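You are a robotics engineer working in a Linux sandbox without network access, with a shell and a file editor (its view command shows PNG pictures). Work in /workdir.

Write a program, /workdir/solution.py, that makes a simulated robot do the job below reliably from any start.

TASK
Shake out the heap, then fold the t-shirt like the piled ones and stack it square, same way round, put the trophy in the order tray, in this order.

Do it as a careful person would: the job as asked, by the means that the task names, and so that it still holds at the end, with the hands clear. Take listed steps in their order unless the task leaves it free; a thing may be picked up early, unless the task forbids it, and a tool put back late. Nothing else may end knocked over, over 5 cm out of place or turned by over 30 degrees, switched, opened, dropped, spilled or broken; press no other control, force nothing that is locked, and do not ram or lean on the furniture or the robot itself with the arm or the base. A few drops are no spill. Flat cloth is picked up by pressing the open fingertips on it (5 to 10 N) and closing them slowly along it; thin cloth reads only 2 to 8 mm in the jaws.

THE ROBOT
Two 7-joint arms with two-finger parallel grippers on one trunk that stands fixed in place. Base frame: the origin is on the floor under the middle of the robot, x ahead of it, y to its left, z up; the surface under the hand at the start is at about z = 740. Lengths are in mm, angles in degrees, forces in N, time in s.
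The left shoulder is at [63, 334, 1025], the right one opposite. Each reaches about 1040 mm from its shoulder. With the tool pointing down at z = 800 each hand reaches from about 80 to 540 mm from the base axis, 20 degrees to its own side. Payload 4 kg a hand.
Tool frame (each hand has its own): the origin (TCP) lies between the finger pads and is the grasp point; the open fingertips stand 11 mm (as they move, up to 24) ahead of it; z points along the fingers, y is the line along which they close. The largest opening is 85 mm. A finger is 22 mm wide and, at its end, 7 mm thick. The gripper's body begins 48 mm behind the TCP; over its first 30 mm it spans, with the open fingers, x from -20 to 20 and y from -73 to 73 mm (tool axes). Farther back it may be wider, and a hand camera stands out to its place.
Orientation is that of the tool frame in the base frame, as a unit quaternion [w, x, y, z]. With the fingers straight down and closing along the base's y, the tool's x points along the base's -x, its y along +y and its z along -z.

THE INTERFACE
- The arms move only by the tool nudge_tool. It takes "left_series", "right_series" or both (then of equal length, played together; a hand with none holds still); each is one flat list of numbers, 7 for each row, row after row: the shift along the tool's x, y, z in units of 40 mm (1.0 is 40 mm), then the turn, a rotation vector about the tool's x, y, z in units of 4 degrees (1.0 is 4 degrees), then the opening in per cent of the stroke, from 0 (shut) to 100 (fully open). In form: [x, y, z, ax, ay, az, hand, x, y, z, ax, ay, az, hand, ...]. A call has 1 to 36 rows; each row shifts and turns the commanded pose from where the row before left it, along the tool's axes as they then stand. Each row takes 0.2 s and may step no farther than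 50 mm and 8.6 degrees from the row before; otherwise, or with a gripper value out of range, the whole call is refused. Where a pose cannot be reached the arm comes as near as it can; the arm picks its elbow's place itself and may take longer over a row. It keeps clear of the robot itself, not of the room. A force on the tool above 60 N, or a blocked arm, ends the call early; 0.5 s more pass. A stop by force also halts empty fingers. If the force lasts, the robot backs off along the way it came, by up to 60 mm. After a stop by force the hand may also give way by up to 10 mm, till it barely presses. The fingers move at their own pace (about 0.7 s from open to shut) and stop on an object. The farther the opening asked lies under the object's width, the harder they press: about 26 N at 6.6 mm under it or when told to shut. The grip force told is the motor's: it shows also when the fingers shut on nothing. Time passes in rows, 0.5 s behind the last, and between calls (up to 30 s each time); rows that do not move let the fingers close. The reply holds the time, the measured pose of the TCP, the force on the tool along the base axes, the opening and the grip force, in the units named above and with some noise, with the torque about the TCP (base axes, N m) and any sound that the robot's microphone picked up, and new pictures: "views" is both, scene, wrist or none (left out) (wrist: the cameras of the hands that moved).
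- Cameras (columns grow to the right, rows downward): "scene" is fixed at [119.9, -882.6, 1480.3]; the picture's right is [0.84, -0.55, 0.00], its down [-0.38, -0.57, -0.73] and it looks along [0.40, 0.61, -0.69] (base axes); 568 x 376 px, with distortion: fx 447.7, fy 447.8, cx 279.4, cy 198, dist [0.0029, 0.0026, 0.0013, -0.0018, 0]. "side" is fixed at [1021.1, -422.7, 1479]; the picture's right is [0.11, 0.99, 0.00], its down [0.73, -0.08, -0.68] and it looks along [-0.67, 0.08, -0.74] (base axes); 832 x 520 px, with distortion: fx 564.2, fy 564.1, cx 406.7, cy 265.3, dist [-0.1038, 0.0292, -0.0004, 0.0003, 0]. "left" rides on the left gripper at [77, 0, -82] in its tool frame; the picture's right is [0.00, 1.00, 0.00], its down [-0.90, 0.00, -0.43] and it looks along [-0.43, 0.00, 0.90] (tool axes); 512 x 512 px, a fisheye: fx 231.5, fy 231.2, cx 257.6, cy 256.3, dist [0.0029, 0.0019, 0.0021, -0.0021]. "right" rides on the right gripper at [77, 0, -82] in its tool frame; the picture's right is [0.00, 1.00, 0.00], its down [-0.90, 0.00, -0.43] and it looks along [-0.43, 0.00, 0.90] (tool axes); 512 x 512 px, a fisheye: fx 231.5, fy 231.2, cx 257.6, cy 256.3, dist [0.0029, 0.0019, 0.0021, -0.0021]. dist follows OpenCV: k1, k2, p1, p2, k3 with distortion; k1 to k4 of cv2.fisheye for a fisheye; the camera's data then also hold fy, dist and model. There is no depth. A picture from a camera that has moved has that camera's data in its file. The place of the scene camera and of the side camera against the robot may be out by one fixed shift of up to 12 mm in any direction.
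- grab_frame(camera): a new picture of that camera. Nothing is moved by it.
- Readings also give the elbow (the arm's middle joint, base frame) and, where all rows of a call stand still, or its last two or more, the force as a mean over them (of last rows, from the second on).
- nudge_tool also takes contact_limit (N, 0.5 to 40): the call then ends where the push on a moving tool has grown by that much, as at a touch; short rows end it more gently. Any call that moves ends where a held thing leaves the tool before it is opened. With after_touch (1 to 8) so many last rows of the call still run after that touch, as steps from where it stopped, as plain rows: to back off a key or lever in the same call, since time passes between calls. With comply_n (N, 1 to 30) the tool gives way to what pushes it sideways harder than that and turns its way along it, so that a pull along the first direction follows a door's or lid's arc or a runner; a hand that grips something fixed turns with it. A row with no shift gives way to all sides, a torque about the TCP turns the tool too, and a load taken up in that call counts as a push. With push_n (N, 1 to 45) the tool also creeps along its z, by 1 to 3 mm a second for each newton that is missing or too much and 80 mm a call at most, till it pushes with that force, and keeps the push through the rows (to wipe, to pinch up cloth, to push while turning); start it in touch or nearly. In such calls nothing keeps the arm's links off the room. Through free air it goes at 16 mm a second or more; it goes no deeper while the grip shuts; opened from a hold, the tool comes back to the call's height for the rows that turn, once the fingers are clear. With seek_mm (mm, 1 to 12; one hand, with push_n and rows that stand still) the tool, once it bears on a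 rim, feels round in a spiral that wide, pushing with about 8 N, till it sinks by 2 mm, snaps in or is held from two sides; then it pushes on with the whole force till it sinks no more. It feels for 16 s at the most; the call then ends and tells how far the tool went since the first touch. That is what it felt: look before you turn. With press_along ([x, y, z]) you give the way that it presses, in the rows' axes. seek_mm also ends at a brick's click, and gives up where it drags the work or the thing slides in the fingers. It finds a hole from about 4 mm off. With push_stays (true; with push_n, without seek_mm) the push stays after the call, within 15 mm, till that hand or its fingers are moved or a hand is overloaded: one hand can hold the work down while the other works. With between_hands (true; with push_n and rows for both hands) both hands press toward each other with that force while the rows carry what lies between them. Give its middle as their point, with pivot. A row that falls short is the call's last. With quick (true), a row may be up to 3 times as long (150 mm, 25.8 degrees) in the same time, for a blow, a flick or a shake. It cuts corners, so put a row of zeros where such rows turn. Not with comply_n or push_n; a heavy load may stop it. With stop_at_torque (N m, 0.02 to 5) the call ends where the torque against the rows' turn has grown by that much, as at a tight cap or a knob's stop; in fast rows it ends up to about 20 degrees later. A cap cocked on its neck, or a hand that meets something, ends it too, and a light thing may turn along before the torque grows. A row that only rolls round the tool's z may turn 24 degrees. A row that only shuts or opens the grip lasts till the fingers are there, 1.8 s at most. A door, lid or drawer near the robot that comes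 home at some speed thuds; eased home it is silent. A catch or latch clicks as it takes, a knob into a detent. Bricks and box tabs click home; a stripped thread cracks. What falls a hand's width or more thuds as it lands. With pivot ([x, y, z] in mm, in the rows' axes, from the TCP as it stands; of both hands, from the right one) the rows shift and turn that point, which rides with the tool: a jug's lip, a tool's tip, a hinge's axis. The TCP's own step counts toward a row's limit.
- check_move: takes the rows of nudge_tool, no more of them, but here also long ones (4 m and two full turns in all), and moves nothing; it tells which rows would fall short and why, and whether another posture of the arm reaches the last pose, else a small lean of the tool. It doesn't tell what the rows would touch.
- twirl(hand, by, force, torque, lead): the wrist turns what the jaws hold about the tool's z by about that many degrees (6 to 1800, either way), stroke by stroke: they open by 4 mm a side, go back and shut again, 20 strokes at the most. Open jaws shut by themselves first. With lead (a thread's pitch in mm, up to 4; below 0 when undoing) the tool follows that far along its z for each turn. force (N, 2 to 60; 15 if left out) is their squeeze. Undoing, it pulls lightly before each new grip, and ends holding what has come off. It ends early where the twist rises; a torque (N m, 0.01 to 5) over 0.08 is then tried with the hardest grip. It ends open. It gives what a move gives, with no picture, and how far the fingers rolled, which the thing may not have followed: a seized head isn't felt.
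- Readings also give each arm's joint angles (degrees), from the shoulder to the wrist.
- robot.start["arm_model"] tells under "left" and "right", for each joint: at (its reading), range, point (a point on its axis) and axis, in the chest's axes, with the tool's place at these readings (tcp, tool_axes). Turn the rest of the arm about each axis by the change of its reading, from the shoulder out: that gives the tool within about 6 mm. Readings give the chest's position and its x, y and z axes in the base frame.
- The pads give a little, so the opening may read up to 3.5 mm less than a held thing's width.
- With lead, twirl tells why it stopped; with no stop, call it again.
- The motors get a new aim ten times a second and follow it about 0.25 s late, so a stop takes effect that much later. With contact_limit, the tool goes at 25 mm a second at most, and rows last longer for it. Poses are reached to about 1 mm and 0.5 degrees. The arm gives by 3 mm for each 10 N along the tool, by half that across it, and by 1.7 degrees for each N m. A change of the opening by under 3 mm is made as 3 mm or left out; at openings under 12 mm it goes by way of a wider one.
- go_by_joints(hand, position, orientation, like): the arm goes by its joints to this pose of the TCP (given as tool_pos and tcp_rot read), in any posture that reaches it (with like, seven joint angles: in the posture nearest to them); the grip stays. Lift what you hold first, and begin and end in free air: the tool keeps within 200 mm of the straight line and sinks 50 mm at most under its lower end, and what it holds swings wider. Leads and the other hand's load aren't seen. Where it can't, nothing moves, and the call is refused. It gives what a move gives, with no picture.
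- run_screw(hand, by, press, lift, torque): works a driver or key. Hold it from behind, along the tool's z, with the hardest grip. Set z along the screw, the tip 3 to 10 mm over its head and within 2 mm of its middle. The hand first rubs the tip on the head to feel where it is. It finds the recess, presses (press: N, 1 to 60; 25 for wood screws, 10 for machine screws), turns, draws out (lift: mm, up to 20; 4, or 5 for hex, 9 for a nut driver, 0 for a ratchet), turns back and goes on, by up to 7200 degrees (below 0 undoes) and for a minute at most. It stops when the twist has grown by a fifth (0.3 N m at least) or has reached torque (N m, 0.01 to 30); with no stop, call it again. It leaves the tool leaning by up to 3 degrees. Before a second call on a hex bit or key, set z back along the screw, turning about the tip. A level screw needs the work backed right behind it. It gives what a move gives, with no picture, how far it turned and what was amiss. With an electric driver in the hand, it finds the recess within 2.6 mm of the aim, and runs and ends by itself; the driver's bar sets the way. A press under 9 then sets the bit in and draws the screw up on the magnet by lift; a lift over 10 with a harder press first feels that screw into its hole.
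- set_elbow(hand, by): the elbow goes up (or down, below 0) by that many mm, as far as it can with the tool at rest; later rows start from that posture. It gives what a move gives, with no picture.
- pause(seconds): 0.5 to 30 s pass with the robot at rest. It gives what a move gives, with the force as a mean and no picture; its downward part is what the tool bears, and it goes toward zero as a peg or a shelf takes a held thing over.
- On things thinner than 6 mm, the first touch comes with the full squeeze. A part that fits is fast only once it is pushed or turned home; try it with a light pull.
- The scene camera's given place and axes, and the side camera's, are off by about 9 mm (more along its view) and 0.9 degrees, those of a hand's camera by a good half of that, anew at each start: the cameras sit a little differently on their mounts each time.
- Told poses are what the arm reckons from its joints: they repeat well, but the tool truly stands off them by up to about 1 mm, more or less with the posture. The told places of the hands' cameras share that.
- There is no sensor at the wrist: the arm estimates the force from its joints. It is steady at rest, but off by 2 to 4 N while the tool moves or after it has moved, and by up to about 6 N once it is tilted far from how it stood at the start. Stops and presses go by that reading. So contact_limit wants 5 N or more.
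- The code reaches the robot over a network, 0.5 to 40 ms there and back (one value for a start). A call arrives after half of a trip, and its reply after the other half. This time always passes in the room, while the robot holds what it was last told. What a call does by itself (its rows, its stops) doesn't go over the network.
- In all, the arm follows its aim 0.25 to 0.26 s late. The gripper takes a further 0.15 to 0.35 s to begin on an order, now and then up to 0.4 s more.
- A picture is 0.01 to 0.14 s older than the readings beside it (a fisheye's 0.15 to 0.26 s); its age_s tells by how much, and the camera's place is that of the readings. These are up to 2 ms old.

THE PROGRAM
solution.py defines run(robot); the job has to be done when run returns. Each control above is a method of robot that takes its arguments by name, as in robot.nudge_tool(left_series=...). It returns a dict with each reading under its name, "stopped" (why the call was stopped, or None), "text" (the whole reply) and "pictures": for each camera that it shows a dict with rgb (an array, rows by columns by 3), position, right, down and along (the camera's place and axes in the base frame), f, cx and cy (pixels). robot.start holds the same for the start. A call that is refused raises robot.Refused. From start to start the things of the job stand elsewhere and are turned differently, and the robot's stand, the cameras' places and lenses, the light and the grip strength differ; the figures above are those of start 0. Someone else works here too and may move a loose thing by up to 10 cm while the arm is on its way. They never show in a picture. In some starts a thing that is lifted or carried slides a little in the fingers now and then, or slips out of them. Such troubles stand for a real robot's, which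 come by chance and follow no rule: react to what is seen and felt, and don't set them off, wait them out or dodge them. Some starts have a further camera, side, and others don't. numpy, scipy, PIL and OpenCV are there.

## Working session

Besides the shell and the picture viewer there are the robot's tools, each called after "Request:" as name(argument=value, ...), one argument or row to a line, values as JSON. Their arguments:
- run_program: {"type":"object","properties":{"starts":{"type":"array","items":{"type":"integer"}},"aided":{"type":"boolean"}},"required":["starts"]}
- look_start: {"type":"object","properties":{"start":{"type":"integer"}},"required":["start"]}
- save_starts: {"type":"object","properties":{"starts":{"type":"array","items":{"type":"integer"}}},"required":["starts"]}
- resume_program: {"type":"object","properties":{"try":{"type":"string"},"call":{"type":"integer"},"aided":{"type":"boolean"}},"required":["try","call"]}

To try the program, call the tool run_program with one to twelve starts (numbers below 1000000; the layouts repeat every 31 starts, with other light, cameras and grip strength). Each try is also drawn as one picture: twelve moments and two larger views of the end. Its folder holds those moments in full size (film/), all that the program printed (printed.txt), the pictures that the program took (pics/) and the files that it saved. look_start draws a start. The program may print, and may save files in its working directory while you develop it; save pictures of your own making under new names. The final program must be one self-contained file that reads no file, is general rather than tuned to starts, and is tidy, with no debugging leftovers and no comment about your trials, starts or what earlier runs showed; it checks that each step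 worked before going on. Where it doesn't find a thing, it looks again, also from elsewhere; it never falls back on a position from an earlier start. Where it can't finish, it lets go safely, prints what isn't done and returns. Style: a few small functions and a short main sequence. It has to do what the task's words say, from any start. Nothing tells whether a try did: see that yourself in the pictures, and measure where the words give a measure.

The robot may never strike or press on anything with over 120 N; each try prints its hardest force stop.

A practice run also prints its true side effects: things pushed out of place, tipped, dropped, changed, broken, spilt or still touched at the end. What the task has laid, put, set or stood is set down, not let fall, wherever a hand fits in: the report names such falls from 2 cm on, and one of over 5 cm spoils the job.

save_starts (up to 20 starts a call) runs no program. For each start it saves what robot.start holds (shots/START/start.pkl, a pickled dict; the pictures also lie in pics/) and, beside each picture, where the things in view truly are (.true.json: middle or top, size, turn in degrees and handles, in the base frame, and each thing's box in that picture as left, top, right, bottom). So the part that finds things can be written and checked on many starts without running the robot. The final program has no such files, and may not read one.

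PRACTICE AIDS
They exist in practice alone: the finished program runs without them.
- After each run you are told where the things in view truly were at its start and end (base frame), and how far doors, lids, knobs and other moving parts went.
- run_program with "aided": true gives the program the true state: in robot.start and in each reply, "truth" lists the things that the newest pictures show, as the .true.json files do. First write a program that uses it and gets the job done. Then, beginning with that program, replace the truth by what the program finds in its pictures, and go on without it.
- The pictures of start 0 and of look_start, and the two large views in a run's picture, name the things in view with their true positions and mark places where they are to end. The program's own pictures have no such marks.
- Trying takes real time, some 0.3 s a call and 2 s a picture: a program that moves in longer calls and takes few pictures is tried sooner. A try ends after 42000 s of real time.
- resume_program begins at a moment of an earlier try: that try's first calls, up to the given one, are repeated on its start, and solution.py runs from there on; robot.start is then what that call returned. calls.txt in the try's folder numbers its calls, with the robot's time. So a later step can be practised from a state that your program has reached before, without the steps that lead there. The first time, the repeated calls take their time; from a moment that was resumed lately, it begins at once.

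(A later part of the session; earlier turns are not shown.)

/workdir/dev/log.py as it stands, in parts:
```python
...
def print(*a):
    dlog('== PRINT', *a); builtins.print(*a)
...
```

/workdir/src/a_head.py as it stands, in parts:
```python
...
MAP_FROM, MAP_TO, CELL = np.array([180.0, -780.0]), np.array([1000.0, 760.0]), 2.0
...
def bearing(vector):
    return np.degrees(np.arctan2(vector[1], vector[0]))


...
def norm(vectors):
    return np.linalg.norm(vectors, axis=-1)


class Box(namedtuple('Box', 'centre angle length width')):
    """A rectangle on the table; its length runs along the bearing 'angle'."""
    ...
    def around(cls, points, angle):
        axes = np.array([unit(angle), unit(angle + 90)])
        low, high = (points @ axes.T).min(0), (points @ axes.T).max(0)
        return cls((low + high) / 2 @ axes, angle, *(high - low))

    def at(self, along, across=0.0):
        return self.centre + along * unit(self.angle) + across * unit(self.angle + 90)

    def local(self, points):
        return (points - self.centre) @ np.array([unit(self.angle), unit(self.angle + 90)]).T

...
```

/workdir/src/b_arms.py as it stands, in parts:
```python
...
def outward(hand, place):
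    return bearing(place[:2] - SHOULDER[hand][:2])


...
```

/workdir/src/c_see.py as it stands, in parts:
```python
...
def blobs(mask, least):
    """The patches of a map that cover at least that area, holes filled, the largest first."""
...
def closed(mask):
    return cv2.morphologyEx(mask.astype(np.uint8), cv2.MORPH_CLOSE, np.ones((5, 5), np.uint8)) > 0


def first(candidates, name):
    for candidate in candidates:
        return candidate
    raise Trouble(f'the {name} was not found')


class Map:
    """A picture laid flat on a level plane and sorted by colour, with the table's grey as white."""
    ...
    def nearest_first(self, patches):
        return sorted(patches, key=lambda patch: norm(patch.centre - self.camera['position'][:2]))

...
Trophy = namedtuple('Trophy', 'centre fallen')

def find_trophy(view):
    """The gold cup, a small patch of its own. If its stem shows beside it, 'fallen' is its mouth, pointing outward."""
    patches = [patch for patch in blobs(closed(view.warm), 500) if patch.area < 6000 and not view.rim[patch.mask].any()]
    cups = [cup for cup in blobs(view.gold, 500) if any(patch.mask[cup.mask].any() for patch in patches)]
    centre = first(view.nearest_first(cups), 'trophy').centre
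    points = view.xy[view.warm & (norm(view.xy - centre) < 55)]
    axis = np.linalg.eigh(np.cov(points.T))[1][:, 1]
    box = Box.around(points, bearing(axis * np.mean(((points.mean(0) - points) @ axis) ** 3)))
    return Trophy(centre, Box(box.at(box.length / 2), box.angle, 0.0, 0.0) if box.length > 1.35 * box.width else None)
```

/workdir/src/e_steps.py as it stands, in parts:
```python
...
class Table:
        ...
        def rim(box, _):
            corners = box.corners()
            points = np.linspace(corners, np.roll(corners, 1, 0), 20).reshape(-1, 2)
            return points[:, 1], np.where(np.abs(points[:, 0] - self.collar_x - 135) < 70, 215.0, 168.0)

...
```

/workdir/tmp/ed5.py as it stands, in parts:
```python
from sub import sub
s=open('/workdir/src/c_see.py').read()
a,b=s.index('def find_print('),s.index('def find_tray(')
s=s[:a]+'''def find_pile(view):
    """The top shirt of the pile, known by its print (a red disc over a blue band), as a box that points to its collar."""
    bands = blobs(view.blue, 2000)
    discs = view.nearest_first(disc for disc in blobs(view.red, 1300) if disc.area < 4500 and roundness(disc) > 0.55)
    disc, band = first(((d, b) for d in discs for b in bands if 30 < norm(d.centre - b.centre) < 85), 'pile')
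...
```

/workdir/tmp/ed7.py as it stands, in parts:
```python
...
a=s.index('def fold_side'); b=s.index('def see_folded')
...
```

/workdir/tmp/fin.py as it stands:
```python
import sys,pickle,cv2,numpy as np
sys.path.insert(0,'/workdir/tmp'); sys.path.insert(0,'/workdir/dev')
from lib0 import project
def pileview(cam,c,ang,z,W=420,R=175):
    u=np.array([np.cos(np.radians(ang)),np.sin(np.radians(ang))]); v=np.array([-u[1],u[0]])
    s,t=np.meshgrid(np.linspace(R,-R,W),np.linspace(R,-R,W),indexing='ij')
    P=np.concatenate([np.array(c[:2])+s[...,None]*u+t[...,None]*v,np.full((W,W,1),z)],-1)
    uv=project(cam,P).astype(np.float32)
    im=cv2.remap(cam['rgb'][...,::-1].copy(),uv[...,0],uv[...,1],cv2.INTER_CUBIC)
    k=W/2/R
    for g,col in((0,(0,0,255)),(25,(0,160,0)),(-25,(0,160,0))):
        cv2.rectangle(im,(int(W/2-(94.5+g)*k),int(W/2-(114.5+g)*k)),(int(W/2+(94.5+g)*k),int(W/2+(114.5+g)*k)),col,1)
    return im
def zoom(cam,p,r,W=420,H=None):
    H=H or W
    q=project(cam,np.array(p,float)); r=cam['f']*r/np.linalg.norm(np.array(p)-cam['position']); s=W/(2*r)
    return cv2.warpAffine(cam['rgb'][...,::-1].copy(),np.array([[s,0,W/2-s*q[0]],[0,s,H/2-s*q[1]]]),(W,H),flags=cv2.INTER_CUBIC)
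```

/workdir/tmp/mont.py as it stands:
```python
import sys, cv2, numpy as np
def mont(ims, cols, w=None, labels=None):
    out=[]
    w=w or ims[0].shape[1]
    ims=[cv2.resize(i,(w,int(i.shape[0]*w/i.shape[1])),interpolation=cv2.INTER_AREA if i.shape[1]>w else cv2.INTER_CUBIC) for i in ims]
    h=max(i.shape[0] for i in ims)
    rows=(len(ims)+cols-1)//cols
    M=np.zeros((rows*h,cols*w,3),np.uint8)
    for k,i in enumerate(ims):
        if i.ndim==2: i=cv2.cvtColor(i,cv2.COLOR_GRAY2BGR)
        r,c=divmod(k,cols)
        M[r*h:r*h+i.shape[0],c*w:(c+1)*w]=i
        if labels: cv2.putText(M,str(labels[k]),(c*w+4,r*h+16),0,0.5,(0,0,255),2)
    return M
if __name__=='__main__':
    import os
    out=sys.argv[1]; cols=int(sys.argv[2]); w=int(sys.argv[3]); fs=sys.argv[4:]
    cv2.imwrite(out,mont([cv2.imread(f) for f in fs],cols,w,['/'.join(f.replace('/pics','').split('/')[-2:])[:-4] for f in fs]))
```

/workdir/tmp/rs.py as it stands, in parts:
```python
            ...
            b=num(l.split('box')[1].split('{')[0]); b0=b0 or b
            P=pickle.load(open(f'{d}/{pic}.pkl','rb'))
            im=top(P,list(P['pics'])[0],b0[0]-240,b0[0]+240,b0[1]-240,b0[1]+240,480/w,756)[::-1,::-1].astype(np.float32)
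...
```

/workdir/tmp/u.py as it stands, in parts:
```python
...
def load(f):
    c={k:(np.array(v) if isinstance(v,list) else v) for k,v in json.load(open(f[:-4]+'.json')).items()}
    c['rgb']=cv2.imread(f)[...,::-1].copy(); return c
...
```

Request:
run_program(
  starts=[373,384,387,402,404,415,418,433],
  aided=true,
)

```text
start 373: the program ran to its end; ended at 491 s after 266 calls; force stops 0; side effects: none; picture: runs/044_start373/film.png
truly, at the start (base frame, mm): printed yellow t-shirt middle [679.0, 358.0, 772.0], its own corners (two of the hem, then the upper outer ends) [[689.0, 280.0, 741.0], [675.0, 351.0, 741.0], [773.0, 415.0, 741.0], [606.0, 298.0, 741.0]], the middle of its top edge [695.0, 444.0, 745.0], 20% lying open; trophy middle [411.0, -558.0, 785.0], turned 170.0 degrees; order tray top [572.0, -599.0, 744.0], turned -90.0 degrees; folded yellow t-shirt middle [446.0, 103.0, 777.0], turned -76.0 degrees; folded yellow t-shirt middle [459.0, 105.0, 756.0], turned -78.0 degrees; shirt board middle [453.0, 102.0, 743.0], turned -77.0 degrees; order tray middle [572.0, -599.0, 755.0], turned -90.0 degrees
truly, at the end (base frame, mm): printed yellow t-shirt middle [679.0, 358.0, 772.0], its own corners (two of the hem, then the upper outer ends) [[689.0, 280.0, 741.0], [675.0, 351.0, 741.0], [773.0, 415.0, 741.0], [606.0, 298.0, 741.0]], the middle of its top edge [695.0, 444.0, 745.0], 20% lying open; trophy middle [572.0, -602.0, 789.0], turned 101.0 degrees; order tray top [573.0, -601.0, 744.0], turned -93.0 degrees; order tray middle [573.0, -601.0, 755.0], turned -93.0 degrees
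0 ok {'name': 'trophy', 'centre': [570.0, -599.0, 789.0], 'size': [44.0, 44.0, 90.0], 'yaw': 100.0, 'tilt': 0, 'foot_top_z': [744.0, 834.0]} {'name': 'order tray', 'centre': [572.0, -599.0, 755.0], 'size': [115.0, 155.0, 30.0], 'yaw': -90.0, 'tilt': 0, 'foot_top_z': [740.0, 770.0]}
1 ok {'name': 'trophy', 'centre': [572.0, -603.0, 789.0], 'size': [44.0, 44.0, 90.0], 'yaw': 10.0, 'tilt': 0, 'foot_top_z': [744.0, 834.0]} {'name': 'order tray', 'centre': [573.0, -601.0, 755.0], 'size': [115.0, 155.0, 30.0], 'yaw': -90.0, 'tilt': 0, 'foot_top_z': [740.0, 770.0]}
2 ok {'name': 'trophy', 'centre': [572.0, -602.0, 789.0], 'size': [44.0, 44.0, 90.0], 'yaw': 101.0, 'tilt': 0, 'foot_top_z': [744.0, 834.0]} {'name': 'order tray', 'centre': [573.0, -601.0, 755.0], 'size': [115.0, 155.0, 30.0], 'yaw': -93.0, 'tilt': 0, 'foot_top_z': [740.0, 770.0]}

start 384: the program ran to its end; ended at 512 s after 285 calls; force stops 0; side effects: order trophy was dropped, not set down; trophy was let fall 5 cm into its place; picture: runs/044_start384/film.png
truly, at the start (base frame, mm): printed yellow t-shirt middle [724.0, 499.0, 772.0], its own corners (two of the hem, then the upper outer ends) [[730.0, 420.0, 741.0], [720.0, 492.0, 741.0], [821.0, 551.0, 741.0], [648.0, 442.0, 741.0]], the middle of its top edge [744.0, 583.0, 745.0], 21% lying open; trophy middle [366.0, -395.0, 785.0], turned -36.0 degrees; order tray top [562.0, -366.0, 744.0], turned -87.0 degrees; folded yellow t-shirt middle [494.0, 280.0, 777.0], turned -86.0 degrees; folded yellow t-shirt middle [507.0, 275.0, 756.0], turned -88.0 degrees; shirt board middle [501.0, 277.0, 743.0], turned -87.0 degrees; order tray middle [562.0, -366.0, 755.0], turned -87.0 degrees
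truly, at the end (base frame, mm): printed yellow t-shirt middle [724.0, 499.0, 772.0], its own corners (two of the hem, then the upper outer ends) [[730.0, 420.0, 741.0], [720.0, 492.0, 741.0], [821.0, 551.0, 741.0], [648.0, 442.0, 741.0]], the middle of its top edge [744.0, 583.0, 745.0], 21% lying open; trophy middle [554.0, -342.0, 766.0], turned 97.0 degrees; order tray top [561.0, -367.0, 744.0], turned -87.0 degrees; order tray middle [561.0, -367.0, 755.0], turned -87.0 degrees; folded yellow t-shirt middle [494.0, 280.0, 777.0], turned -86.0 degrees; folded yellow t-shirt middle [507.0, 275.0, 756.0], turned -88.0 degrees; shirt board middle [501.0, 277.0, 743.0], turned -87.0 degrees
Trying again: stopped in row 11 (right hand): the held thing left the tool; the commanded pose is now the measured one
0 ok {'name': 'trophy', 'centre': [560.0, -367.0, 789.0], 'size': [44.0, 44.0, 90.0], 'yaw': 122.0, 'tilt': 0, 'foot_top_z': [744.0, 834.0]} {'name': 'order tray', 'centre': [563.0, -366.0, 755.0], 'size': [115.0, 155.0, 30.0], 'yaw': -87.0, 'tilt': 0, 'foot_top_z': [740.0, 770.0]}
Trying again: stopped in row 6 (right hand): the held thing left the tool; the commanded pose is now the measured one
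1 ok {'name': 'trophy', 'centre': [558.0, -368.0, 789.0], 'size': [44.0, 44.0, 90.0], 'yaw': 33.0, 'tilt': 0, 'foot_top_z': [744.0, 834.0]} {'name': 'order tray', 'centre': [561.0, -368.0, 755.0], 'size': [115.0, 155.0, 30.0], 'yaw': -87.0, 'tilt': 0, 'foot_top_z': [740.0, 770.0]}
2 FAILED the trophy was not found {'name': 'trophy', 'centre': [554.0, -342.0, 766.0], 'size': [44.0, 44.0, 90.0], 'yaw': 97.0, 'tilt': 89, 'foot_top_z': [743.0, 788.0]}

start 387: the program ran to its end; ended at 328 s after 180 calls; force stops 0; side effects: none; picture: runs/044_start387/film.png
truly, at the start (base frame, mm): printed yellow t-shirt middle [738.0, 430.0, 772.0], its own corners (two of the hem, then the upper outer ends) [[734.0, 351.0, 741.0], [734.0, 424.0, 741.0], [841.0, 469.0, 741.0], [656.0, 383.0, 741.0]], the middle of its top edge [769.0, 511.0, 745.0], 21% lying open; trophy middle [427.0, -486.0, 785.0], turned -155.0 degrees; order tray top [605.0, -408.0, 744.0], turned -79.0 degrees; folded yellow t-shirt middle [519.0, 175.0, 777.0], turned -91.0 degrees; folded yellow t-shirt middle [530.0, 165.0, 756.0], turned -93.0 degrees; shirt board middle [526.0, 172.0, 743.0], turned -92.0 degrees; order tray middle [605.0, -408.0, 755.0], turned -79.0 degrees
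truly, at the end (base frame, mm): printed yellow t-shirt middle [738.0, 430.0, 772.0], its own corners (two of the hem, then the upper outer ends) [[734.0, 351.0, 741.0], [734.0, 424.0, 741.0], [841.0, 469.0, 741.0], [656.0, 383.0, 741.0]], the middle of its top edge [769.0, 511.0, 745.0], 21% lying open; trophy middle [603.0, -411.0, 789.0], turned -66.0 degrees; order tray top [606.0, -409.0, 744.0], turned -78.0 degrees; order tray middle [606.0, -409.0, 755.0], turned -78.0 degrees; folded yellow t-shirt middle [519.0, 175.0, 777.0], turned -91.0 degrees
0 ok {'name': 'trophy', 'centre': [599.0, -412.0, 789.0], 'size': [44.0, 44.0, 90.0], 'yaw': 135.0, 'tilt': 0, 'foot_top_z': [744.0, 834.0]} {'name': 'order tray', 'centre': [605.0, -408.0, 755.0], 'size': [115.0, 155.0, 30.0], 'yaw': -79.0, 'tilt': 0, 'foot_top_z': [740.0, 770.0]}
1 ok {'name': 'trophy', 'centre': [630.0, -426.0, 789.0], 'size': [44.0, 44.0, 90.0], 'yaw': 86.0, 'tilt': 0, 'foot_top_z': [744.0, 834.0]} {'name': 'order tray', 'centre': [606.0, -408.0, 755.0], 'size': [115.0, 155.0, 30.0], 'yaw': -79.0, 'tilt': 0, 'foot_top_z': [740.0, 770.0]}
2 ok {'name': 'trophy', 'centre': [603.0, -411.0, 789.0], 'size': [44.0, 44.0, 90.0], 'yaw': -66.0, 'tilt': 0, 'foot_top_z': [744.0, 834.0]} {'name': 'order tray', 'centre': [606.0, -409.0, 755.0], 'size': [115.0, 155.0, 30.0], 'yaw': -78.0, 'tilt': 0, 'foot_top_z': [740.0, 770.0]}

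start 402: the program ran to its end; ended at 318 s after 171 calls; force stops 0; side effects: order trophy was dropped, not set down; trophy was let fall 5 cm into its place; picture: runs/044_start402/film.png
truly, at the start (base frame, mm): printed yellow t-shirt middle [568.0, 416.0, 772.0], its own corners (two of the hem, then the upper outer ends) [[573.0, 337.0, 741.0], [564.0, 409.0, 741.0], [666.0, 467.0, 741.0], [492.0, 360.0, 741.0]], the middle of its top edge [589.0, 500.0, 745.0], 21% lying open; trophy middle [307.0, -450.0, 785.0], turned -153.0 degrees; order tray top [566.0, -497.0, 744.0], turned -116.0 degrees; folded yellow t-shirt middle [403.0, 168.0, 777.0], turned -95.0 degrees; folded yellow t-shirt middle [412.0, 154.0, 756.0], turned -98.0 degrees; shirt board middle [409.0, 164.0, 743.0], turned -97.0 degrees; order tray middle [566.0, -497.0, 755.0], turned -116.0 degrees
truly, at the end (base frame, mm): printed yellow t-shirt middle [568.0, 416.0, 772.0], its own corners (two of the hem, then the upper outer ends) [[573.0, 337.0, 741.0], [564.0, 409.0, 741.0], [666.0, 467.0, 741.0], [492.0, 360.0, 741.0]], the middle of its top edge [589.0, 500.0, 745.0], 21% lying open; trophy middle [556.0, -519.0, 766.0], turned -22.0 degrees; order tray top [566.0, -498.0, 744.0], turned -116.0 degrees; order tray middle [566.0, -498.0, 755.0], turned -116.0 degrees; folded yellow t-shirt middle [403.0, 168.0, 777.0], turned -95.0 degrees
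0 ok {'name': 'trophy', 'centre': [563.0, -499.0, 789.0], 'size': [44.0, 44.0, 90.0], 'yaw': 109.0, 'tilt': 0, 'foot_top_z': [744.0, 834.0]} {'name': 'order tray', 'centre': [566.0, -497.0, 755.0], 'size': [115.0, 155.0, 30.0], 'yaw': -116.0, 'tilt': 0, 'foot_top_z': [740.0, 770.0]}
1 ok {'name': 'trophy', 'centre': [572.0, -510.0, 789.0], 'size': [44.0, 44.0, 90.0], 'yaw': 102.0, 'tilt': 0, 'foot_top_z': [744.0, 834.0]} {'name': 'order tray', 'centre': [566.0, -497.0, 755.0], 'size': [115.0, 155.0, 30.0], 'yaw': -116.0, 'tilt': 0, 'foot_top_z': [740.0, 770.0]}
2 FAILED the trophy was not found {'name': 'trophy', 'centre': [556.0, -519.0, 766.0], 'size': [44.0, 44.0, 90.0], 'yaw': -22.0, 'tilt': 89, 'foot_top_z': [743.0, 788.0]}

start 404: the program ran to its end; ended at 399 s after 218 calls; force stops 0; side effects: none; picture: runs/044_start404/film.png
truly, at the start (base frame, mm): printed yellow t-shirt middle [679.0, 358.0, 772.0], its own corners (two of the hem, then the upper outer ends) [[689.0, 280.0, 741.0], [675.0, 351.0, 741.0], [773.0, 415.0, 741.0], [606.0, 298.0, 741.0]], the middle of its top edge [695.0, 444.0, 745.0], 20% lying open; trophy middle [411.0, -558.0, 785.0], turned 170.0 degrees; order tray top [572.0, -599.0, 744.0], turned -90.0 degrees; folded yellow t-shirt middle [446.0, 103.0, 777.0], turned -76.0 degrees; folded yellow t-shirt middle [459.0, 105.0, 756.0], turned -78.0 degrees; shirt board middle [453.0, 102.0, 743.0], turned -77.0 degrees; order tray middle [572.0, -599.0, 755.0], turned -90.0 degrees
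truly, at the end (base frame, mm): printed yellow t-shirt middle [679.0, 358.0, 772.0], its own corners (two of the hem, then the upper outer ends) [[689.0, 280.0, 741.0], [675.0, 351.0, 741.0], [773.0, 415.0, 741.0], [606.0, 298.0, 741.0]], the middle of its top edge [695.0, 444.0, 745.0], 20% lying open; trophy middle [463.0, -344.0, 762.0], turned -92.0 degrees; order tray top [576.0, -597.0, 744.0], turned -90.0 degrees
0 ok {'name': 'trophy', 'centre': [574.0, -601.0, 789.0], 'size': [44.0, 44.0, 90.0], 'yaw': 10.0, 'tilt': 0, 'foot_top_z': [744.0, 834.0]} {'name': 'order tray', 'centre': [574.0, -598.0, 755.0], 'size': [115.0, 155.0, 30.0], 'yaw': -90.0, 'tilt': 0, 'foot_top_z': [740.0, 770.0]}
Trying again: stopped in row 5 (right hand): the held thing left the tool; the commanded pose is now the measured one
1 FAILED the trophy was not found {'name': 'trophy', 'centre': [463.0, -344.0, 762.0], 'size': [44.0, 44.0, 90.0], 'yaw': -92.0, 'tilt': 89, 'foot_top_z': [739.0, 784.0]}

start 415: the program ran to its end; ended at 156 s after 73 calls; force stops 0; side effects: trophy was let fall 3 cm into its place; picture: runs/044_start415/film.png
truly, at the start (base frame, mm): printed yellow t-shirt middle [724.0, 499.0, 772.0], its own corners (two of the hem, then the upper outer ends) [[730.0, 420.0, 741.0], [720.0, 492.0, 741.0], [821.0, 551.0, 741.0], [648.0, 442.0, 741.0]], the middle of its top edge [744.0, 583.0, 745.0], 21% lying open; trophy middle [366.0, -395.0, 785.0], turned -36.0 degrees; order tray top [562.0, -366.0, 744.0], turned -87.0 degrees; folded yellow t-shirt middle [494.0, 280.0, 777.0], turned -86.0 degrees; folded yellow t-shirt middle [507.0, 275.0, 756.0], turned -88.0 degrees; shirt board middle [501.0, 277.0, 743.0], turned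 -87.0 degrees; order tray middle [562.0, -366.0, 755.0], turned -87.0 degrees
truly, at the end (base frame, mm): printed yellow t-shirt middle [724.0, 499.0, 772.0], its own corners (two of the hem, then the upper outer ends) [[730.0, 420.0, 741.0], [720.0, 492.0, 741.0], [821.0, 551.0, 741.0], [648.0, 442.0, 741.0]], the middle of its top edge [744.0, 583.0, 745.0], 21% lying open; trophy middle [401.0, -351.0, 762.0], turned 48.0 degrees; order tray top [562.0, -366.0, 744.0], turned -87.0 degrees; order tray middle [562.0, -366.0, 755.0], turned -87.0 degrees; folded yellow t-shirt middle [494.0, 280.0, 777.0], turned -86.0 degrees; folded yellow t-shirt middle [507.0, 275.0, 756.0], turned -88.0 degrees; shirt board middle [501.0, 277.0, 743.0], turned -87.0 degrees
0 FAILED the trophy was not found {'name': 'trophy', 'centre': [401.0, -351.0, 762.0], 'size': [44.0, 44.0, 90.0], 'yaw': 48.0, 'tilt': 89, 'foot_top_z': [739.0, 784.0]}

start 418: the program ran to its end; ended at 396 s after 226 calls; force stops 0; side effects: none; picture: runs/044_start418/film.png
truly, at the start (base frame, mm): printed yellow t-shirt middle [738.0, 430.0, 772.0], its own corners (two of the hem, then the upper outer ends) [[734.0, 351.0, 741.0], [734.0, 424.0, 741.0], [841.0, 469.0, 741.0], [656.0, 383.0, 741.0]], the middle of its top edge [769.0, 511.0, 745.0], 21% lying open; trophy middle [427.0, -486.0, 785.0], turned -155.0 degrees; order tray top [605.0, -408.0, 744.0], turned -79.0 degrees; folded yellow t-shirt middle [519.0, 175.0, 777.0], turned -91.0 degrees; folded yellow t-shirt middle [530.0, 165.0, 756.0], turned -93.0 degrees; shirt board middle [526.0, 172.0, 743.0], turned -92.0 degrees; order tray middle [605.0, -408.0, 755.0], turned -79.0 degrees
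truly, at the end (base frame, mm): printed yellow t-shirt middle [738.0, 430.0, 772.0], its own corners (two of the hem, then the upper outer ends) [[734.0, 351.0, 741.0], [734.0, 424.0, 741.0], [841.0, 469.0, 741.0], [656.0, 383.0, 741.0]], the middle of its top edge [769.0, 511.0, 745.0], 21% lying open; trophy middle [615.0, -405.0, 789.0], turned 28.0 degrees; order tray top [616.0, -404.0, 744.0], turned -79.0 degrees; order tray middle [616.0, -404.0, 755.0], turned -79.0 degrees; folded yellow t-shirt middle [519.0, 175.0, 777.0], turned -91.0 degrees
0 ok {'name': 'trophy', 'centre': [607.0, -410.0, 789.0], 'size': [44.0, 44.0, 90.0], 'yaw': -151.0, 'tilt': 0, 'foot_top_z': [744.0, 834.0]} {'name': 'order tray', 'centre': [605.0, -408.0, 755.0], 'size': [115.0, 155.0, 30.0], 'yaw': -79.0, 'tilt': 0, 'foot_top_z': [740.0, 770.0]}
1 ok {'name': 'trophy', 'centre': [613.0, -404.0, 789.0], 'size': [44.0, 44.0, 90.0], 'yaw': -74.0, 'tilt': 0, 'foot_top_z': [744.0, 834.0]} {'name': 'order tray', 'centre': [612.0, -403.0, 755.0], 'size': [115.0, 155.0, 30.0], 'yaw': -79.0, 'tilt': 0, 'foot_top_z': [740.0, 770.0]}
2 ok {'name': 'trophy', 'centre': [615.0, -405.0, 789.0], 'size': [44.0, 44.0, 90.0], 'yaw': 28.0, 'tilt': 0, 'foot_top_z': [744.0, 834.0]} {'name': 'order tray', 'centre': [616.0, -404.0, 755.0], 'size': [115.0, 155.0, 30.0], 'yaw': -79.0, 'tilt': 0, 'foot_top_z': [740.0, 770.0]}

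start 433: the program ran to its end; ended at 312 s after 168 calls; force stops 0; side effects: order trophy was dropped, not set down; trophy was let fall 7 cm into its place; picture: runs/044_start433/film.png
truly, at the start (base frame, mm): printed yellow t-shirt middle [568.0, 416.0, 772.0], its own corners (two of the hem, then the upper outer ends) [[573.0, 337.0, 741.0], [564.0, 409.0, 741.0], [666.0, 467.0, 741.0], [492.0, 360.0, 741.0]], the middle of its top edge [589.0, 500.0, 745.0], 21% lying open; trophy middle [307.0, -450.0, 785.0], turned -153.0 degrees; order tray top [566.0, -497.0, 744.0], turned -116.0 degrees; folded yellow t-shirt middle [403.0, 168.0, 777.0], turned -95.0 degrees; folded yellow t-shirt middle [412.0, 154.0, 756.0], turned -98.0 degrees; shirt board middle [409.0, 164.0, 743.0], turned -97.0 degrees; order tray middle [566.0, -497.0, 755.0], turned -116.0 degrees
truly, at the end (base frame, mm): printed yellow t-shirt middle [568.0, 416.0, 772.0], its own corners (two of the hem, then the upper outer ends) [[573.0, 337.0, 741.0], [564.0, 409.0, 741.0], [666.0, 467.0, 741.0], [492.0, 360.0, 741.0]], the middle of its top edge [589.0, 500.0, 745.0], 21% lying open; trophy middle [513.0, -485.0, 766.0], turned 66.0 degrees; order tray top [564.0, -498.0, 744.0], turned -115.0 degrees; order tray middle [564.0, -498.0, 755.0], turned -115.0 degrees; folded yellow t-shirt middle [403.0, 168.0, 777.0], turned -95.0 degrees
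0 ok {'name': 'trophy', 'centre': [566.0, -499.0, 789.0], 'size': [44.0, 44.0, 90.0], 'yaw': 111.0, 'tilt': 0, 'foot_top_z': [744.0, 834.0]} {'name': 'order tray', 'centre': [566.0, -497.0, 755.0], 'size': [115.0, 155.0, 30.0], 'yaw': -116.0, 'tilt': 0, 'foot_top_z': [740.0, 770.0]}
1 ok {'name': 'trophy', 'centre': [582.0, -492.0, 789.0], 'size': [44.0, 44.0, 90.0], 'yaw': 26.0, 'tilt': 0, 'foot_top_z': [744.0, 834.0]} {'name': 'order tray', 'centre': [566.0, -497.0, 755.0], 'size': [115.0, 155.0, 30.0], 'yaw': -116.0, 'tilt': 0, 'foot_top_z': [740.0, 770.0]}
2 FAILED the trophy was not found {'name': 'trophy', 'centre': [513.0, -485.0, 766.0], 'size': [44.0, 44.0, 90.0], 'yaw': 66.0, 'tilt': 89, 'foot_top_z': [743.0, 788.0]}
```

```bash
cd /workdir; for s in 384 404; do grep -B9 "left the tool" runs/044_start$s/log.txt | grep -v PRINT | sed 's/| l [^|]*|/|/; s/the commanded.*|/|/' | cut -c1-220; done; cat > tmp/t.py <<'E'
import sys,pickle
sys.path.insert(0,'/workdir/tmp')
from u import *
ims=[];lab=[]
for d in sorted(glob.glob('/workdir/runs/044_*')):
    seen=set()
    for f in sorted(glob.glob(d+'/p*.pkl')):
        P=pickle.load(open(f,'rb')); cam=P['pics'].get('right'); t=[t for t in P['truth'] if t['name']=='trophy']
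        if cam is None or not t or t[0]['tilt']<10: continue
        c=np.array(t[0]['centre']); key=tuple(c)
        if key in seen: continue
        seen.add(key)
        v=Map(cam,88.); e=cam['position']; p=e[:2]+(c[:2]-e[:2])*(e[2]-828)/(e[2]-c[2])
        i,j=((p-MAP_FROM)/CELL).astype(int); sl=np.s_[i-35:i+35,j-35:j+35]
        m=(np.dstack([v.blue[sl],v.gold[sl],v.warm[sl]])*255).astype(np.uint8)[::-1,::-1]
        ims.append(np.hstack([pileview(cam,p,0,828,210,70),cv2.resize(m,(210,210),interpolation=0)])); lab.append(f'{d[-3:]} {f[-7:-4]} {[int(b.area) for b in blobs(v.gold,50) if norm(b.centre-p)<50]} t{t[0]["tilt"]}')
cv2.imwrite('/workdir/tmp/a.jpg',mont(ims,4,420,lab))
E
python3 tmp/t.py
```

```text
    find_trophy [ 412. -235.] [ 405. -217.] 111.4 0x0 {'centre': [426.0, -253.0, 762.0], 'yaw': -67.0, 'tilt': 89}
<p20 right t=150.8 real=136>
    find_tray [ 562. -368.] 2.5 160x120 {'centre': [563.0, -366.0, 755.0], 'yaw': -87.0, 'tilt': 0}
== stand_up
<p21 right t=154.2 real=139>
    find_trophy [ 415. -232.] [ 407. -210.] 113.3 0x0 {'centre': [426.0, -253.0, 762.0], 'yaw': -67.0, 'tilt': 89}
[take_fallen 2r] t=159.7 real=144  | r [428,-257,91] F[1,1,0] w39.5 J[-3,26,-19,116,13,40,-90]
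[take_fallen 2r] t=163.4 real=147  | r [427,-258,10] F[0,-1,1] w39.5 J[2,36,-12,120,17,26,-94]
[grip 1r] t=164.7 real=148  | r [427,-258,10] F[0,-1,1] w19.2 J[2,36,-12,120,17,26,-94]
[stand_up 11r] t=167.3 real=151 stopped in row 11 (right hand): the held thing left the tool; | r [459,-91,65] F[0,-1,2] w0.0 J[20,38,-17,100,14,45,-102]
!! stand_up Trouble('stopped in row 11 (right hand): the held thing left the tool; the commanded pose is now the measured one')
--
    find_tray [ 560. -366.] 2.1 160x120 {'centre': [561.0, -364.0, 755.0], 'yaw': -88.0, 'tilt': 0}
== take_trophy
[take_trophy 8r] t=374.4 real=371  | r [495,-126,110] F[2,0,0] w84.7 J[1,40,-39,93,28,57,-49]
<p44 right t=375.4 real=373>
    find_trophy [ 495. -127.] [ 472. -127.] 178.9 0x0 {'centre': [495.0, -126.0, 785.0], 'yaw': 33.0, 'tilt': 0}
[take_trophy 2r] t=378.4 real=376  | r [495,-126,55] F[-1,1,0] w84.7 J[3,44,-36,97,33,50,-52]
[grip 1r] t=379.9 real=377  | r [495,-127,54] F[-1,1,0] w42.7 J[3,44,-36,97,33,50,-52]
[take_trophy 2r] t=380.9 real=379  | r [495,-126,102] F[-1,1,-2] w42.3 J[2,40,-38,94,29,56,-50]
== near_tray
[near_tray 6r] t=382.6 real=381 stopped in row 6 (right hand): the held thing left the tool; | r [480,-357,102] F[0,1,1] w36.8 J[-32,35,-42,106,29,50,-24]
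!! near_tray Trouble('stopped in row 6 (right hand): the held thing left the tool; the commanded pose is now the measured one')
    find_tray [ 576. -598.] 90.0 120x160 {'centre': [576.0, -597.0, 755.0], 'yaw': -90.0, 'tilt': 0}
== take_trophy
[take_trophy 11r] t=353.8 real=364  | r [454,-206,109] F[0,-2,3] w85.1 J[7,28,-15,107,10,46,-27]
<p42 right t=354.8 real=366>
    find_trophy [ 453. -207.] None {'centre': [454.0, -204.0, 785.0], 'yaw': -81.0, 'tilt': 0}
[take_trophy 2r] t=357.7 real=368  | r [455,-206,55] F[0,0,3] w85.1 J[8,33,-13,110,12,37,-28]
[grip 1r] t=359.7 real=370  | r [455,-206,55] F[0,0,3] w42.3 J[8,33,-13,110,12,37,-29]
[take_trophy 2r] t=360.6 real=372  | r [455,-205,101] F[1,-1,2] w42.3 J[6,29,-16,108,10,45,-27]
== near_tray
[near_tray 9r] t=362.0 real=374 stopped in row 5 (right hand): the held thing left the tool; | r [474,-392,101] F[-2,-1,4] w35.6 J[-20,29,-15,106,9,46,0]
!! near_tray Trouble('stopped in row 5 (right hand): the held thing left the tool; the commanded pose is now the measured one')
```

View /workdir/tmp/a.jpg

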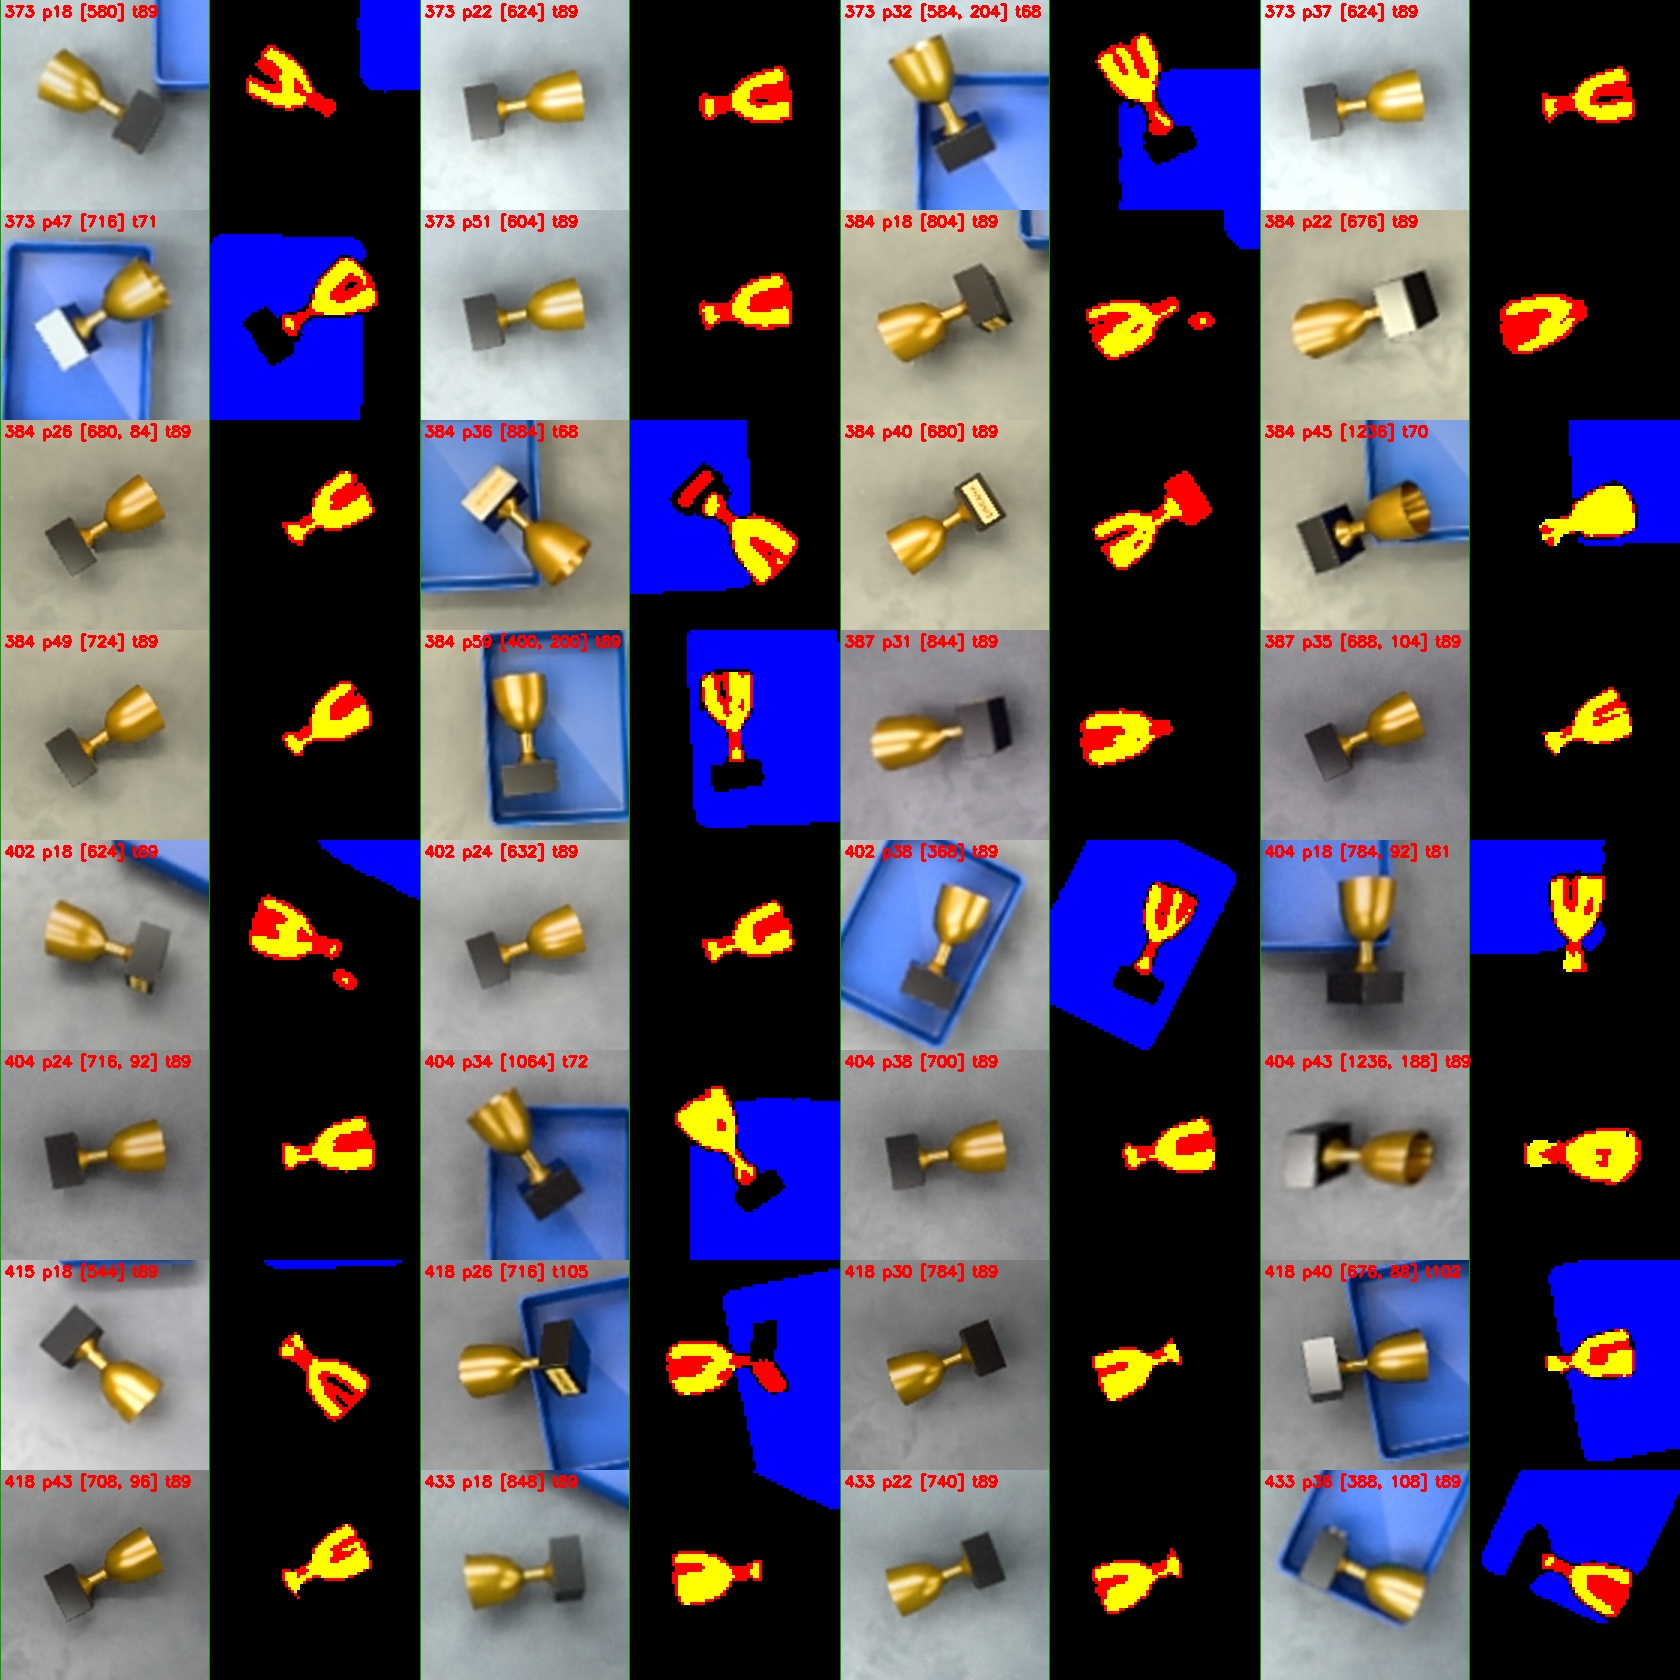

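```bash
cd /workdir; sed -i 's/for cup in blobs(view.gold, 500) if/for cup in blobs(closed(view.gold), 330) if/' src/c_see.py; cat > tmp/t.py <<'E'
import sys,pickle
sys.path.insert(0,'/workdir/tmp')
from u import *
from multiprocessing import Pool
def one(d):
    out=[]
    try: L=open(d+'/log.txt').read().split('\n')
    except: return out
    for l in L:
        if l.startswith('<p'): pic=l[1:].split()[0]
        if l.startswith('    find_trophy') or l.startswith('!! find_trophy'):
            P=pickle.load(open(f'{d}/{pic}.pkl','rb')); cam=P['pics']['right']; t=[t for t in P['truth'] if t['name']=='trophy']
            if not t: continue
            t=t[0]; c=np.array(t['centre']); e=cam['position']; low=e[2]<1000; h=22. if 1000<e[2]<1120 else 88.
            try: T=find_trophy(Map(cam,h))
            except Trouble: out.append(('none',d[-12:],pic,t['tilt'],int(norm(c[:2]-e[:2])))); continue
            if t['tilt']<10:
                out.append(('low' if low else 'high',round(norm(T.centre-c[:2]),1),d[-12:],pic))
                if T.fallen and not low and norm(T.centre-e[:2])<60: out.append(('falsefallen',d[-12:],pic,int(norm(T.centre-e[:2]))))
            elif not T.fallen: out.append(('missedfallen',d[-12:],pic,int(norm(T.centre-e[:2]))))
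            elif h==22: out.append(('lying',round(norm(T.fallen.at(-45)-c[:2]),1),str(T.fallen.local(c[:2])),d[-12:],pic,t['tilt']))
    return out
R=sum(Pool(4).map(one,glob.glob('/workdir/runs/03[3-8]_*')+glob.glob('/workdir/runs/04[24]_*')),[])
for k in ('none','low','high','falsefallen','missedfallen','lying'):
    S=sorted(r[1:] for r in R if r[0]==k); print(k,len(S),str(S[len(S)//2:len(S)//2+1]+S[-8:]).replace('np.float64',''))
E
python3 tmp/t.py; grep -h -A1 "take_fallen 2r" runs/044*/log.txt | grep "^.grip" | sed 's/.*| r//' | cut -c1-70 | column -c 200; grep -h "stand_up [0-9]*r\|stopped" runs/044_start{373,418}/log.txt | sed 's/| l [^|]*|/|/; s/: the force on.*|/|/' | cut -c1-150
```

```text
none 5 [('044_start433', 'p37', 89, 15), ('044_start415', 'p21', 89, 177), ('044_start433', 'p36', 89, 69), ('044_start433', 'p37', 89, 15), ('044_start433', 'p38', 89, 161), ('044_start433', 'p40', 89, 9)]
low 75 [((2.5), '044_start384', 'p58'), ((4.8), '044_start433', 'p26'), ((5.2), '044_start373', 'p46'), ((5.7), '044_start418', 'p20'), ((6.1), '038_start107', 'p39'), ((6.1), '044_start418', 'p34'), ((6.2), '044_start418', 'p47'), ((6.3), '044_start418', 'p17'), ((6.8), '/033_start48', 'p34')]
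high 316 [((1.2), '044_start418', 'p49'), ((12.4), '044_start387', 'p36'), ((13.4), '044_start373', 'p23'), ((15.6), '044_start384', 'p41'), ((16.6), '044_start418', 'p44'), ((17.1), '044_start384', 'p27'), ((17.1), '044_start384', 'p50'), ((18.3), '044_start402', 'p25'), ((20.3), '044_start404', 'p25')]
falsefallen 0 []
missedfallen 0 []
lying 27 [((5.2), '[-50.  -0.]', '044_start373', 'p22', 89), ((6.0), '[-51.   1.]', '044_start404', 'p37', 72), ((6.3), '[-51.   1.]', '044_start402', 'p24', 89), ((6.3), '[-51.  -0.]', '044_start384', 'p26', 89), ((6.6), '[-52.   0.]', '044_start404', 'p24', 89), ((7.0), '[-52.  -1.]', '044_start373', 'p36', 68), ((7.1), '[-52.  -1.]', '044_start373', 'p50', 71), ((7.3), '[-52.  -1.]', '044_start384', 'p39', 68), ((7.5), '[-52.  -0.]', '044_start404', 'p38', 89)]
[stand_up 20r] t=168.4 real=161  | r [462,-267,65] F[-1,0,-3] w19.3 J[21,31,17,112,-14,38,-76]
[set_down 2r] t=172.2 real=165 stopped in row 2 (right hand)| r [462,-267,10] F[1,1,1] w19.3 J[19,38,14,114,-18,30,-73]
[stand_up 18r] t=196.4 real=188  | r [455,-220,84] F[2,-2,9] w43.7 J[60,62,17,88,34,80,-148]
[set_down 3r] t=239.2 real=237 stopped in row 2 (right hand)| r [572,-600,58] F[-1,2,-3] w43.7 J[-35,50,-14,74,13,57,19]
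[take_fallen 2r] t=289.3 real=291 stopped in row 2 (right hand)| r [625,-564,30] F[-1,1,1] w39.2 J[-28,56,-12,67,12,59,40]
[stand_up 16r] t=294.1 real=298  | r [460,-268,65] F[0,2,-2] w32.5 J[21,31,17,112,-13,38,-76]
[set_down 2r] t=297.7 real=302 stopped in row 2 (right hand)| r [462,-267,19] F[0,-2,-2] w19.6 J[18,36,14,114,-17,30,-74]
[stand_up 18r] t=321.6 real=327  | r [456,-220,83] F[3,-1,5] w43.7 J[59,62,16,88,35,80,-148]
[set_down 3r] t=363.1 real=373 stopped in row 2 (right hand)| r [574,-603,58] F[-1,0,-1] w42.8 J[-34,50,-12,74,11,57,20]
[stand_up 19r] t=418.2 real=436  | r [461,-266,65] F[0,-1,-3] w19.3 J[-1,32,-13,111,10,38,-99]
[stand_up 18r] t=444.5 real=464  | r [456,-222,83] F[3,-1,5] w43.7 J[60,61,16,90,36,78,-148]
[set_down 3r] t=484.4 real=507 stopped in row 2 (right hand)| r [574,-602,58] F[0,0,-1] w43.1 J[-35,50,-14,74,12,58,19]
[set_down 3r] t=157.4 real=147 stopped in row 2 (right hand)| r [607,-410,58] F[1,1,0] w43.9 J[-22,49,-26,80,23,56,-8]
[take_fallen 2r] t=206.4 real=198 stopped in row 2 (right hand)| r [616,-344,29] F[0,0,1] w39.3 J[-12,50,-19,81,19,52,-98]
[stand_up 12r] t=210.8 real=205  | r [460,-150,64] F[2,0,-3] w19.5 J[7,36,-25,105,21,43,-109]
[set_down 2r] t=214.2 real=209 stopped in row 2 (right hand)| r [462,-151,21] F[1,0,0] w19.5 J[10,41,-21,106,23,37,-110]
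[stand_up 18r] t=238.6 real=235  | r [466,-202,81] F[0,-1,3] w43.6 J[-45,77,-55,86,-2,69,118]
[set_down 3r] t=273.1 real=272 stopped in row 2 (right hand)| r [614,-404,59] F[1,1,0] w43.6 J[-26,52,-36,79,33,60,-16]
[take_fallen 2r] t=320.4 real=323 stopped in row 2 (right hand)| r [606,-348,29] F[0,1,0] w39.3 J[-12,49,-19,83,18,50,-93]
[stand_up 12r] t=324.4 real=329  | r [461,-152,63] F[1,0,-2] w19.1 J[9,36,-22,105,19,42,-107]
[set_down 2r] t=327.7 real=334 stopped in row 2 (right hand)| r [462,-151,22] F[1,1,-3] w19.1 J[10,41,-20,106,22,37,-109]
[stand_up 18r] t=348.8 real=355  | r [437,-111,83] F[-2,2,8] w43.6 J[72,62,14,87,39,79,-147]
[set_down 3r] t=388.2 real=397 stopped in row 2 (right hand)| r [617,-405,59] F[-1,1,0] w43.9 J[-23,51,-30,78,27,58,-12]bash: column: command not found
```

```bash
cd /workdir/tmp && python3 - <<'E'
import re
s=open('/workdir/src/c_see.py').read()
a=s.index('def find_trophy')
s=s[:a]+'''def find_trophy(view):
    """The gold cup, a small patch of its own. If it lies on its side, 'fallen' is its mouth, pointing outward."""
    cups = [patch for patch in blobs(closed(view.warm), 500) if patch.area < 6000 and not view.rim[patch.mask].any()
            and view.gold[patch.mask].sum() * CELL ** 2 > max(300, 0.25 * patch.area)]
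    centre = view.xy[first(view.nearest_first(cups), 'trophy').mask & closed(view.gold)].mean(0)
    points = view.xy[view.warm & (norm(view.xy - centre) < 55)]
    axis = np.linalg.eigh(np.cov(points.T))[1][:, 1]
    box = Box.around(points, bearing(axis * np.mean(((points.mean(0) - points) @ axis) ** 3)))
    mouth = Box(box.at(box.length / 2 - 2 * CELL), box.angle, 0.0, 0.0)
    return Trophy(centre, mouth if box.length > 1.35 * box.width else None)
'''
open('/workdir/src/c_see.py','w').write(s)
E
cd ..; python3 tmp/t.py
```

```text
none 0 []
low 75 [((2.6), '042_start118', 'p37'), ((4.9), '044_start373', 'p46'), ((5.1), '044_start433', 'p26'), ((5.7), '044_start418', 'p20'), ((6.1), '038_start107', 'p39'), ((6.1), '044_start418', 'p34'), ((6.2), '044_start418', 'p47'), ((6.3), '044_start418', 'p17'), ((6.8), '/033_start48', 'p34')]
high 316 [((1.3), '/033_start48', 'p36'), ((13.4), '044_start373', 'p23'), ((13.7), '044_start373', 'p38'), ((16.0), '044_start384', 'p41'), ((17.4), '044_start384', 'p27'), ((18.4), '044_start402', 'p25'), ((19.8), '044_start418', 'p44'), ((20.6), '044_start404', 'p25'), ((25.7), '044_start384', 'p50')]
falsefallen 0 []
missedfallen 0 []
lying 27 [((1.9), '[-46.  -2.]', '044_start418', 'p42', 102), ((2.6), '[-48.   0.]', '044_start404', 'p24', 89), ((2.8), '[-42.   1.]', '044_start404', 'p23', 81), ((2.9), '[-42.  -1.]', '044_start433', 'p21', 89), ((3.1), '[-48.  -1.]', '044_start373', 'p36', 68), ((3.1), '[-48.  -1.]', '044_start373', 'p50', 71), ((3.4), '[-48.  -1.]', '044_start384', 'p39', 68), ((3.5), '[-48.  -0.]', '044_start404', 'p38', 89), ((3.9), '[-41.  -1.]', '044_start402', 'p23', 89)]
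```

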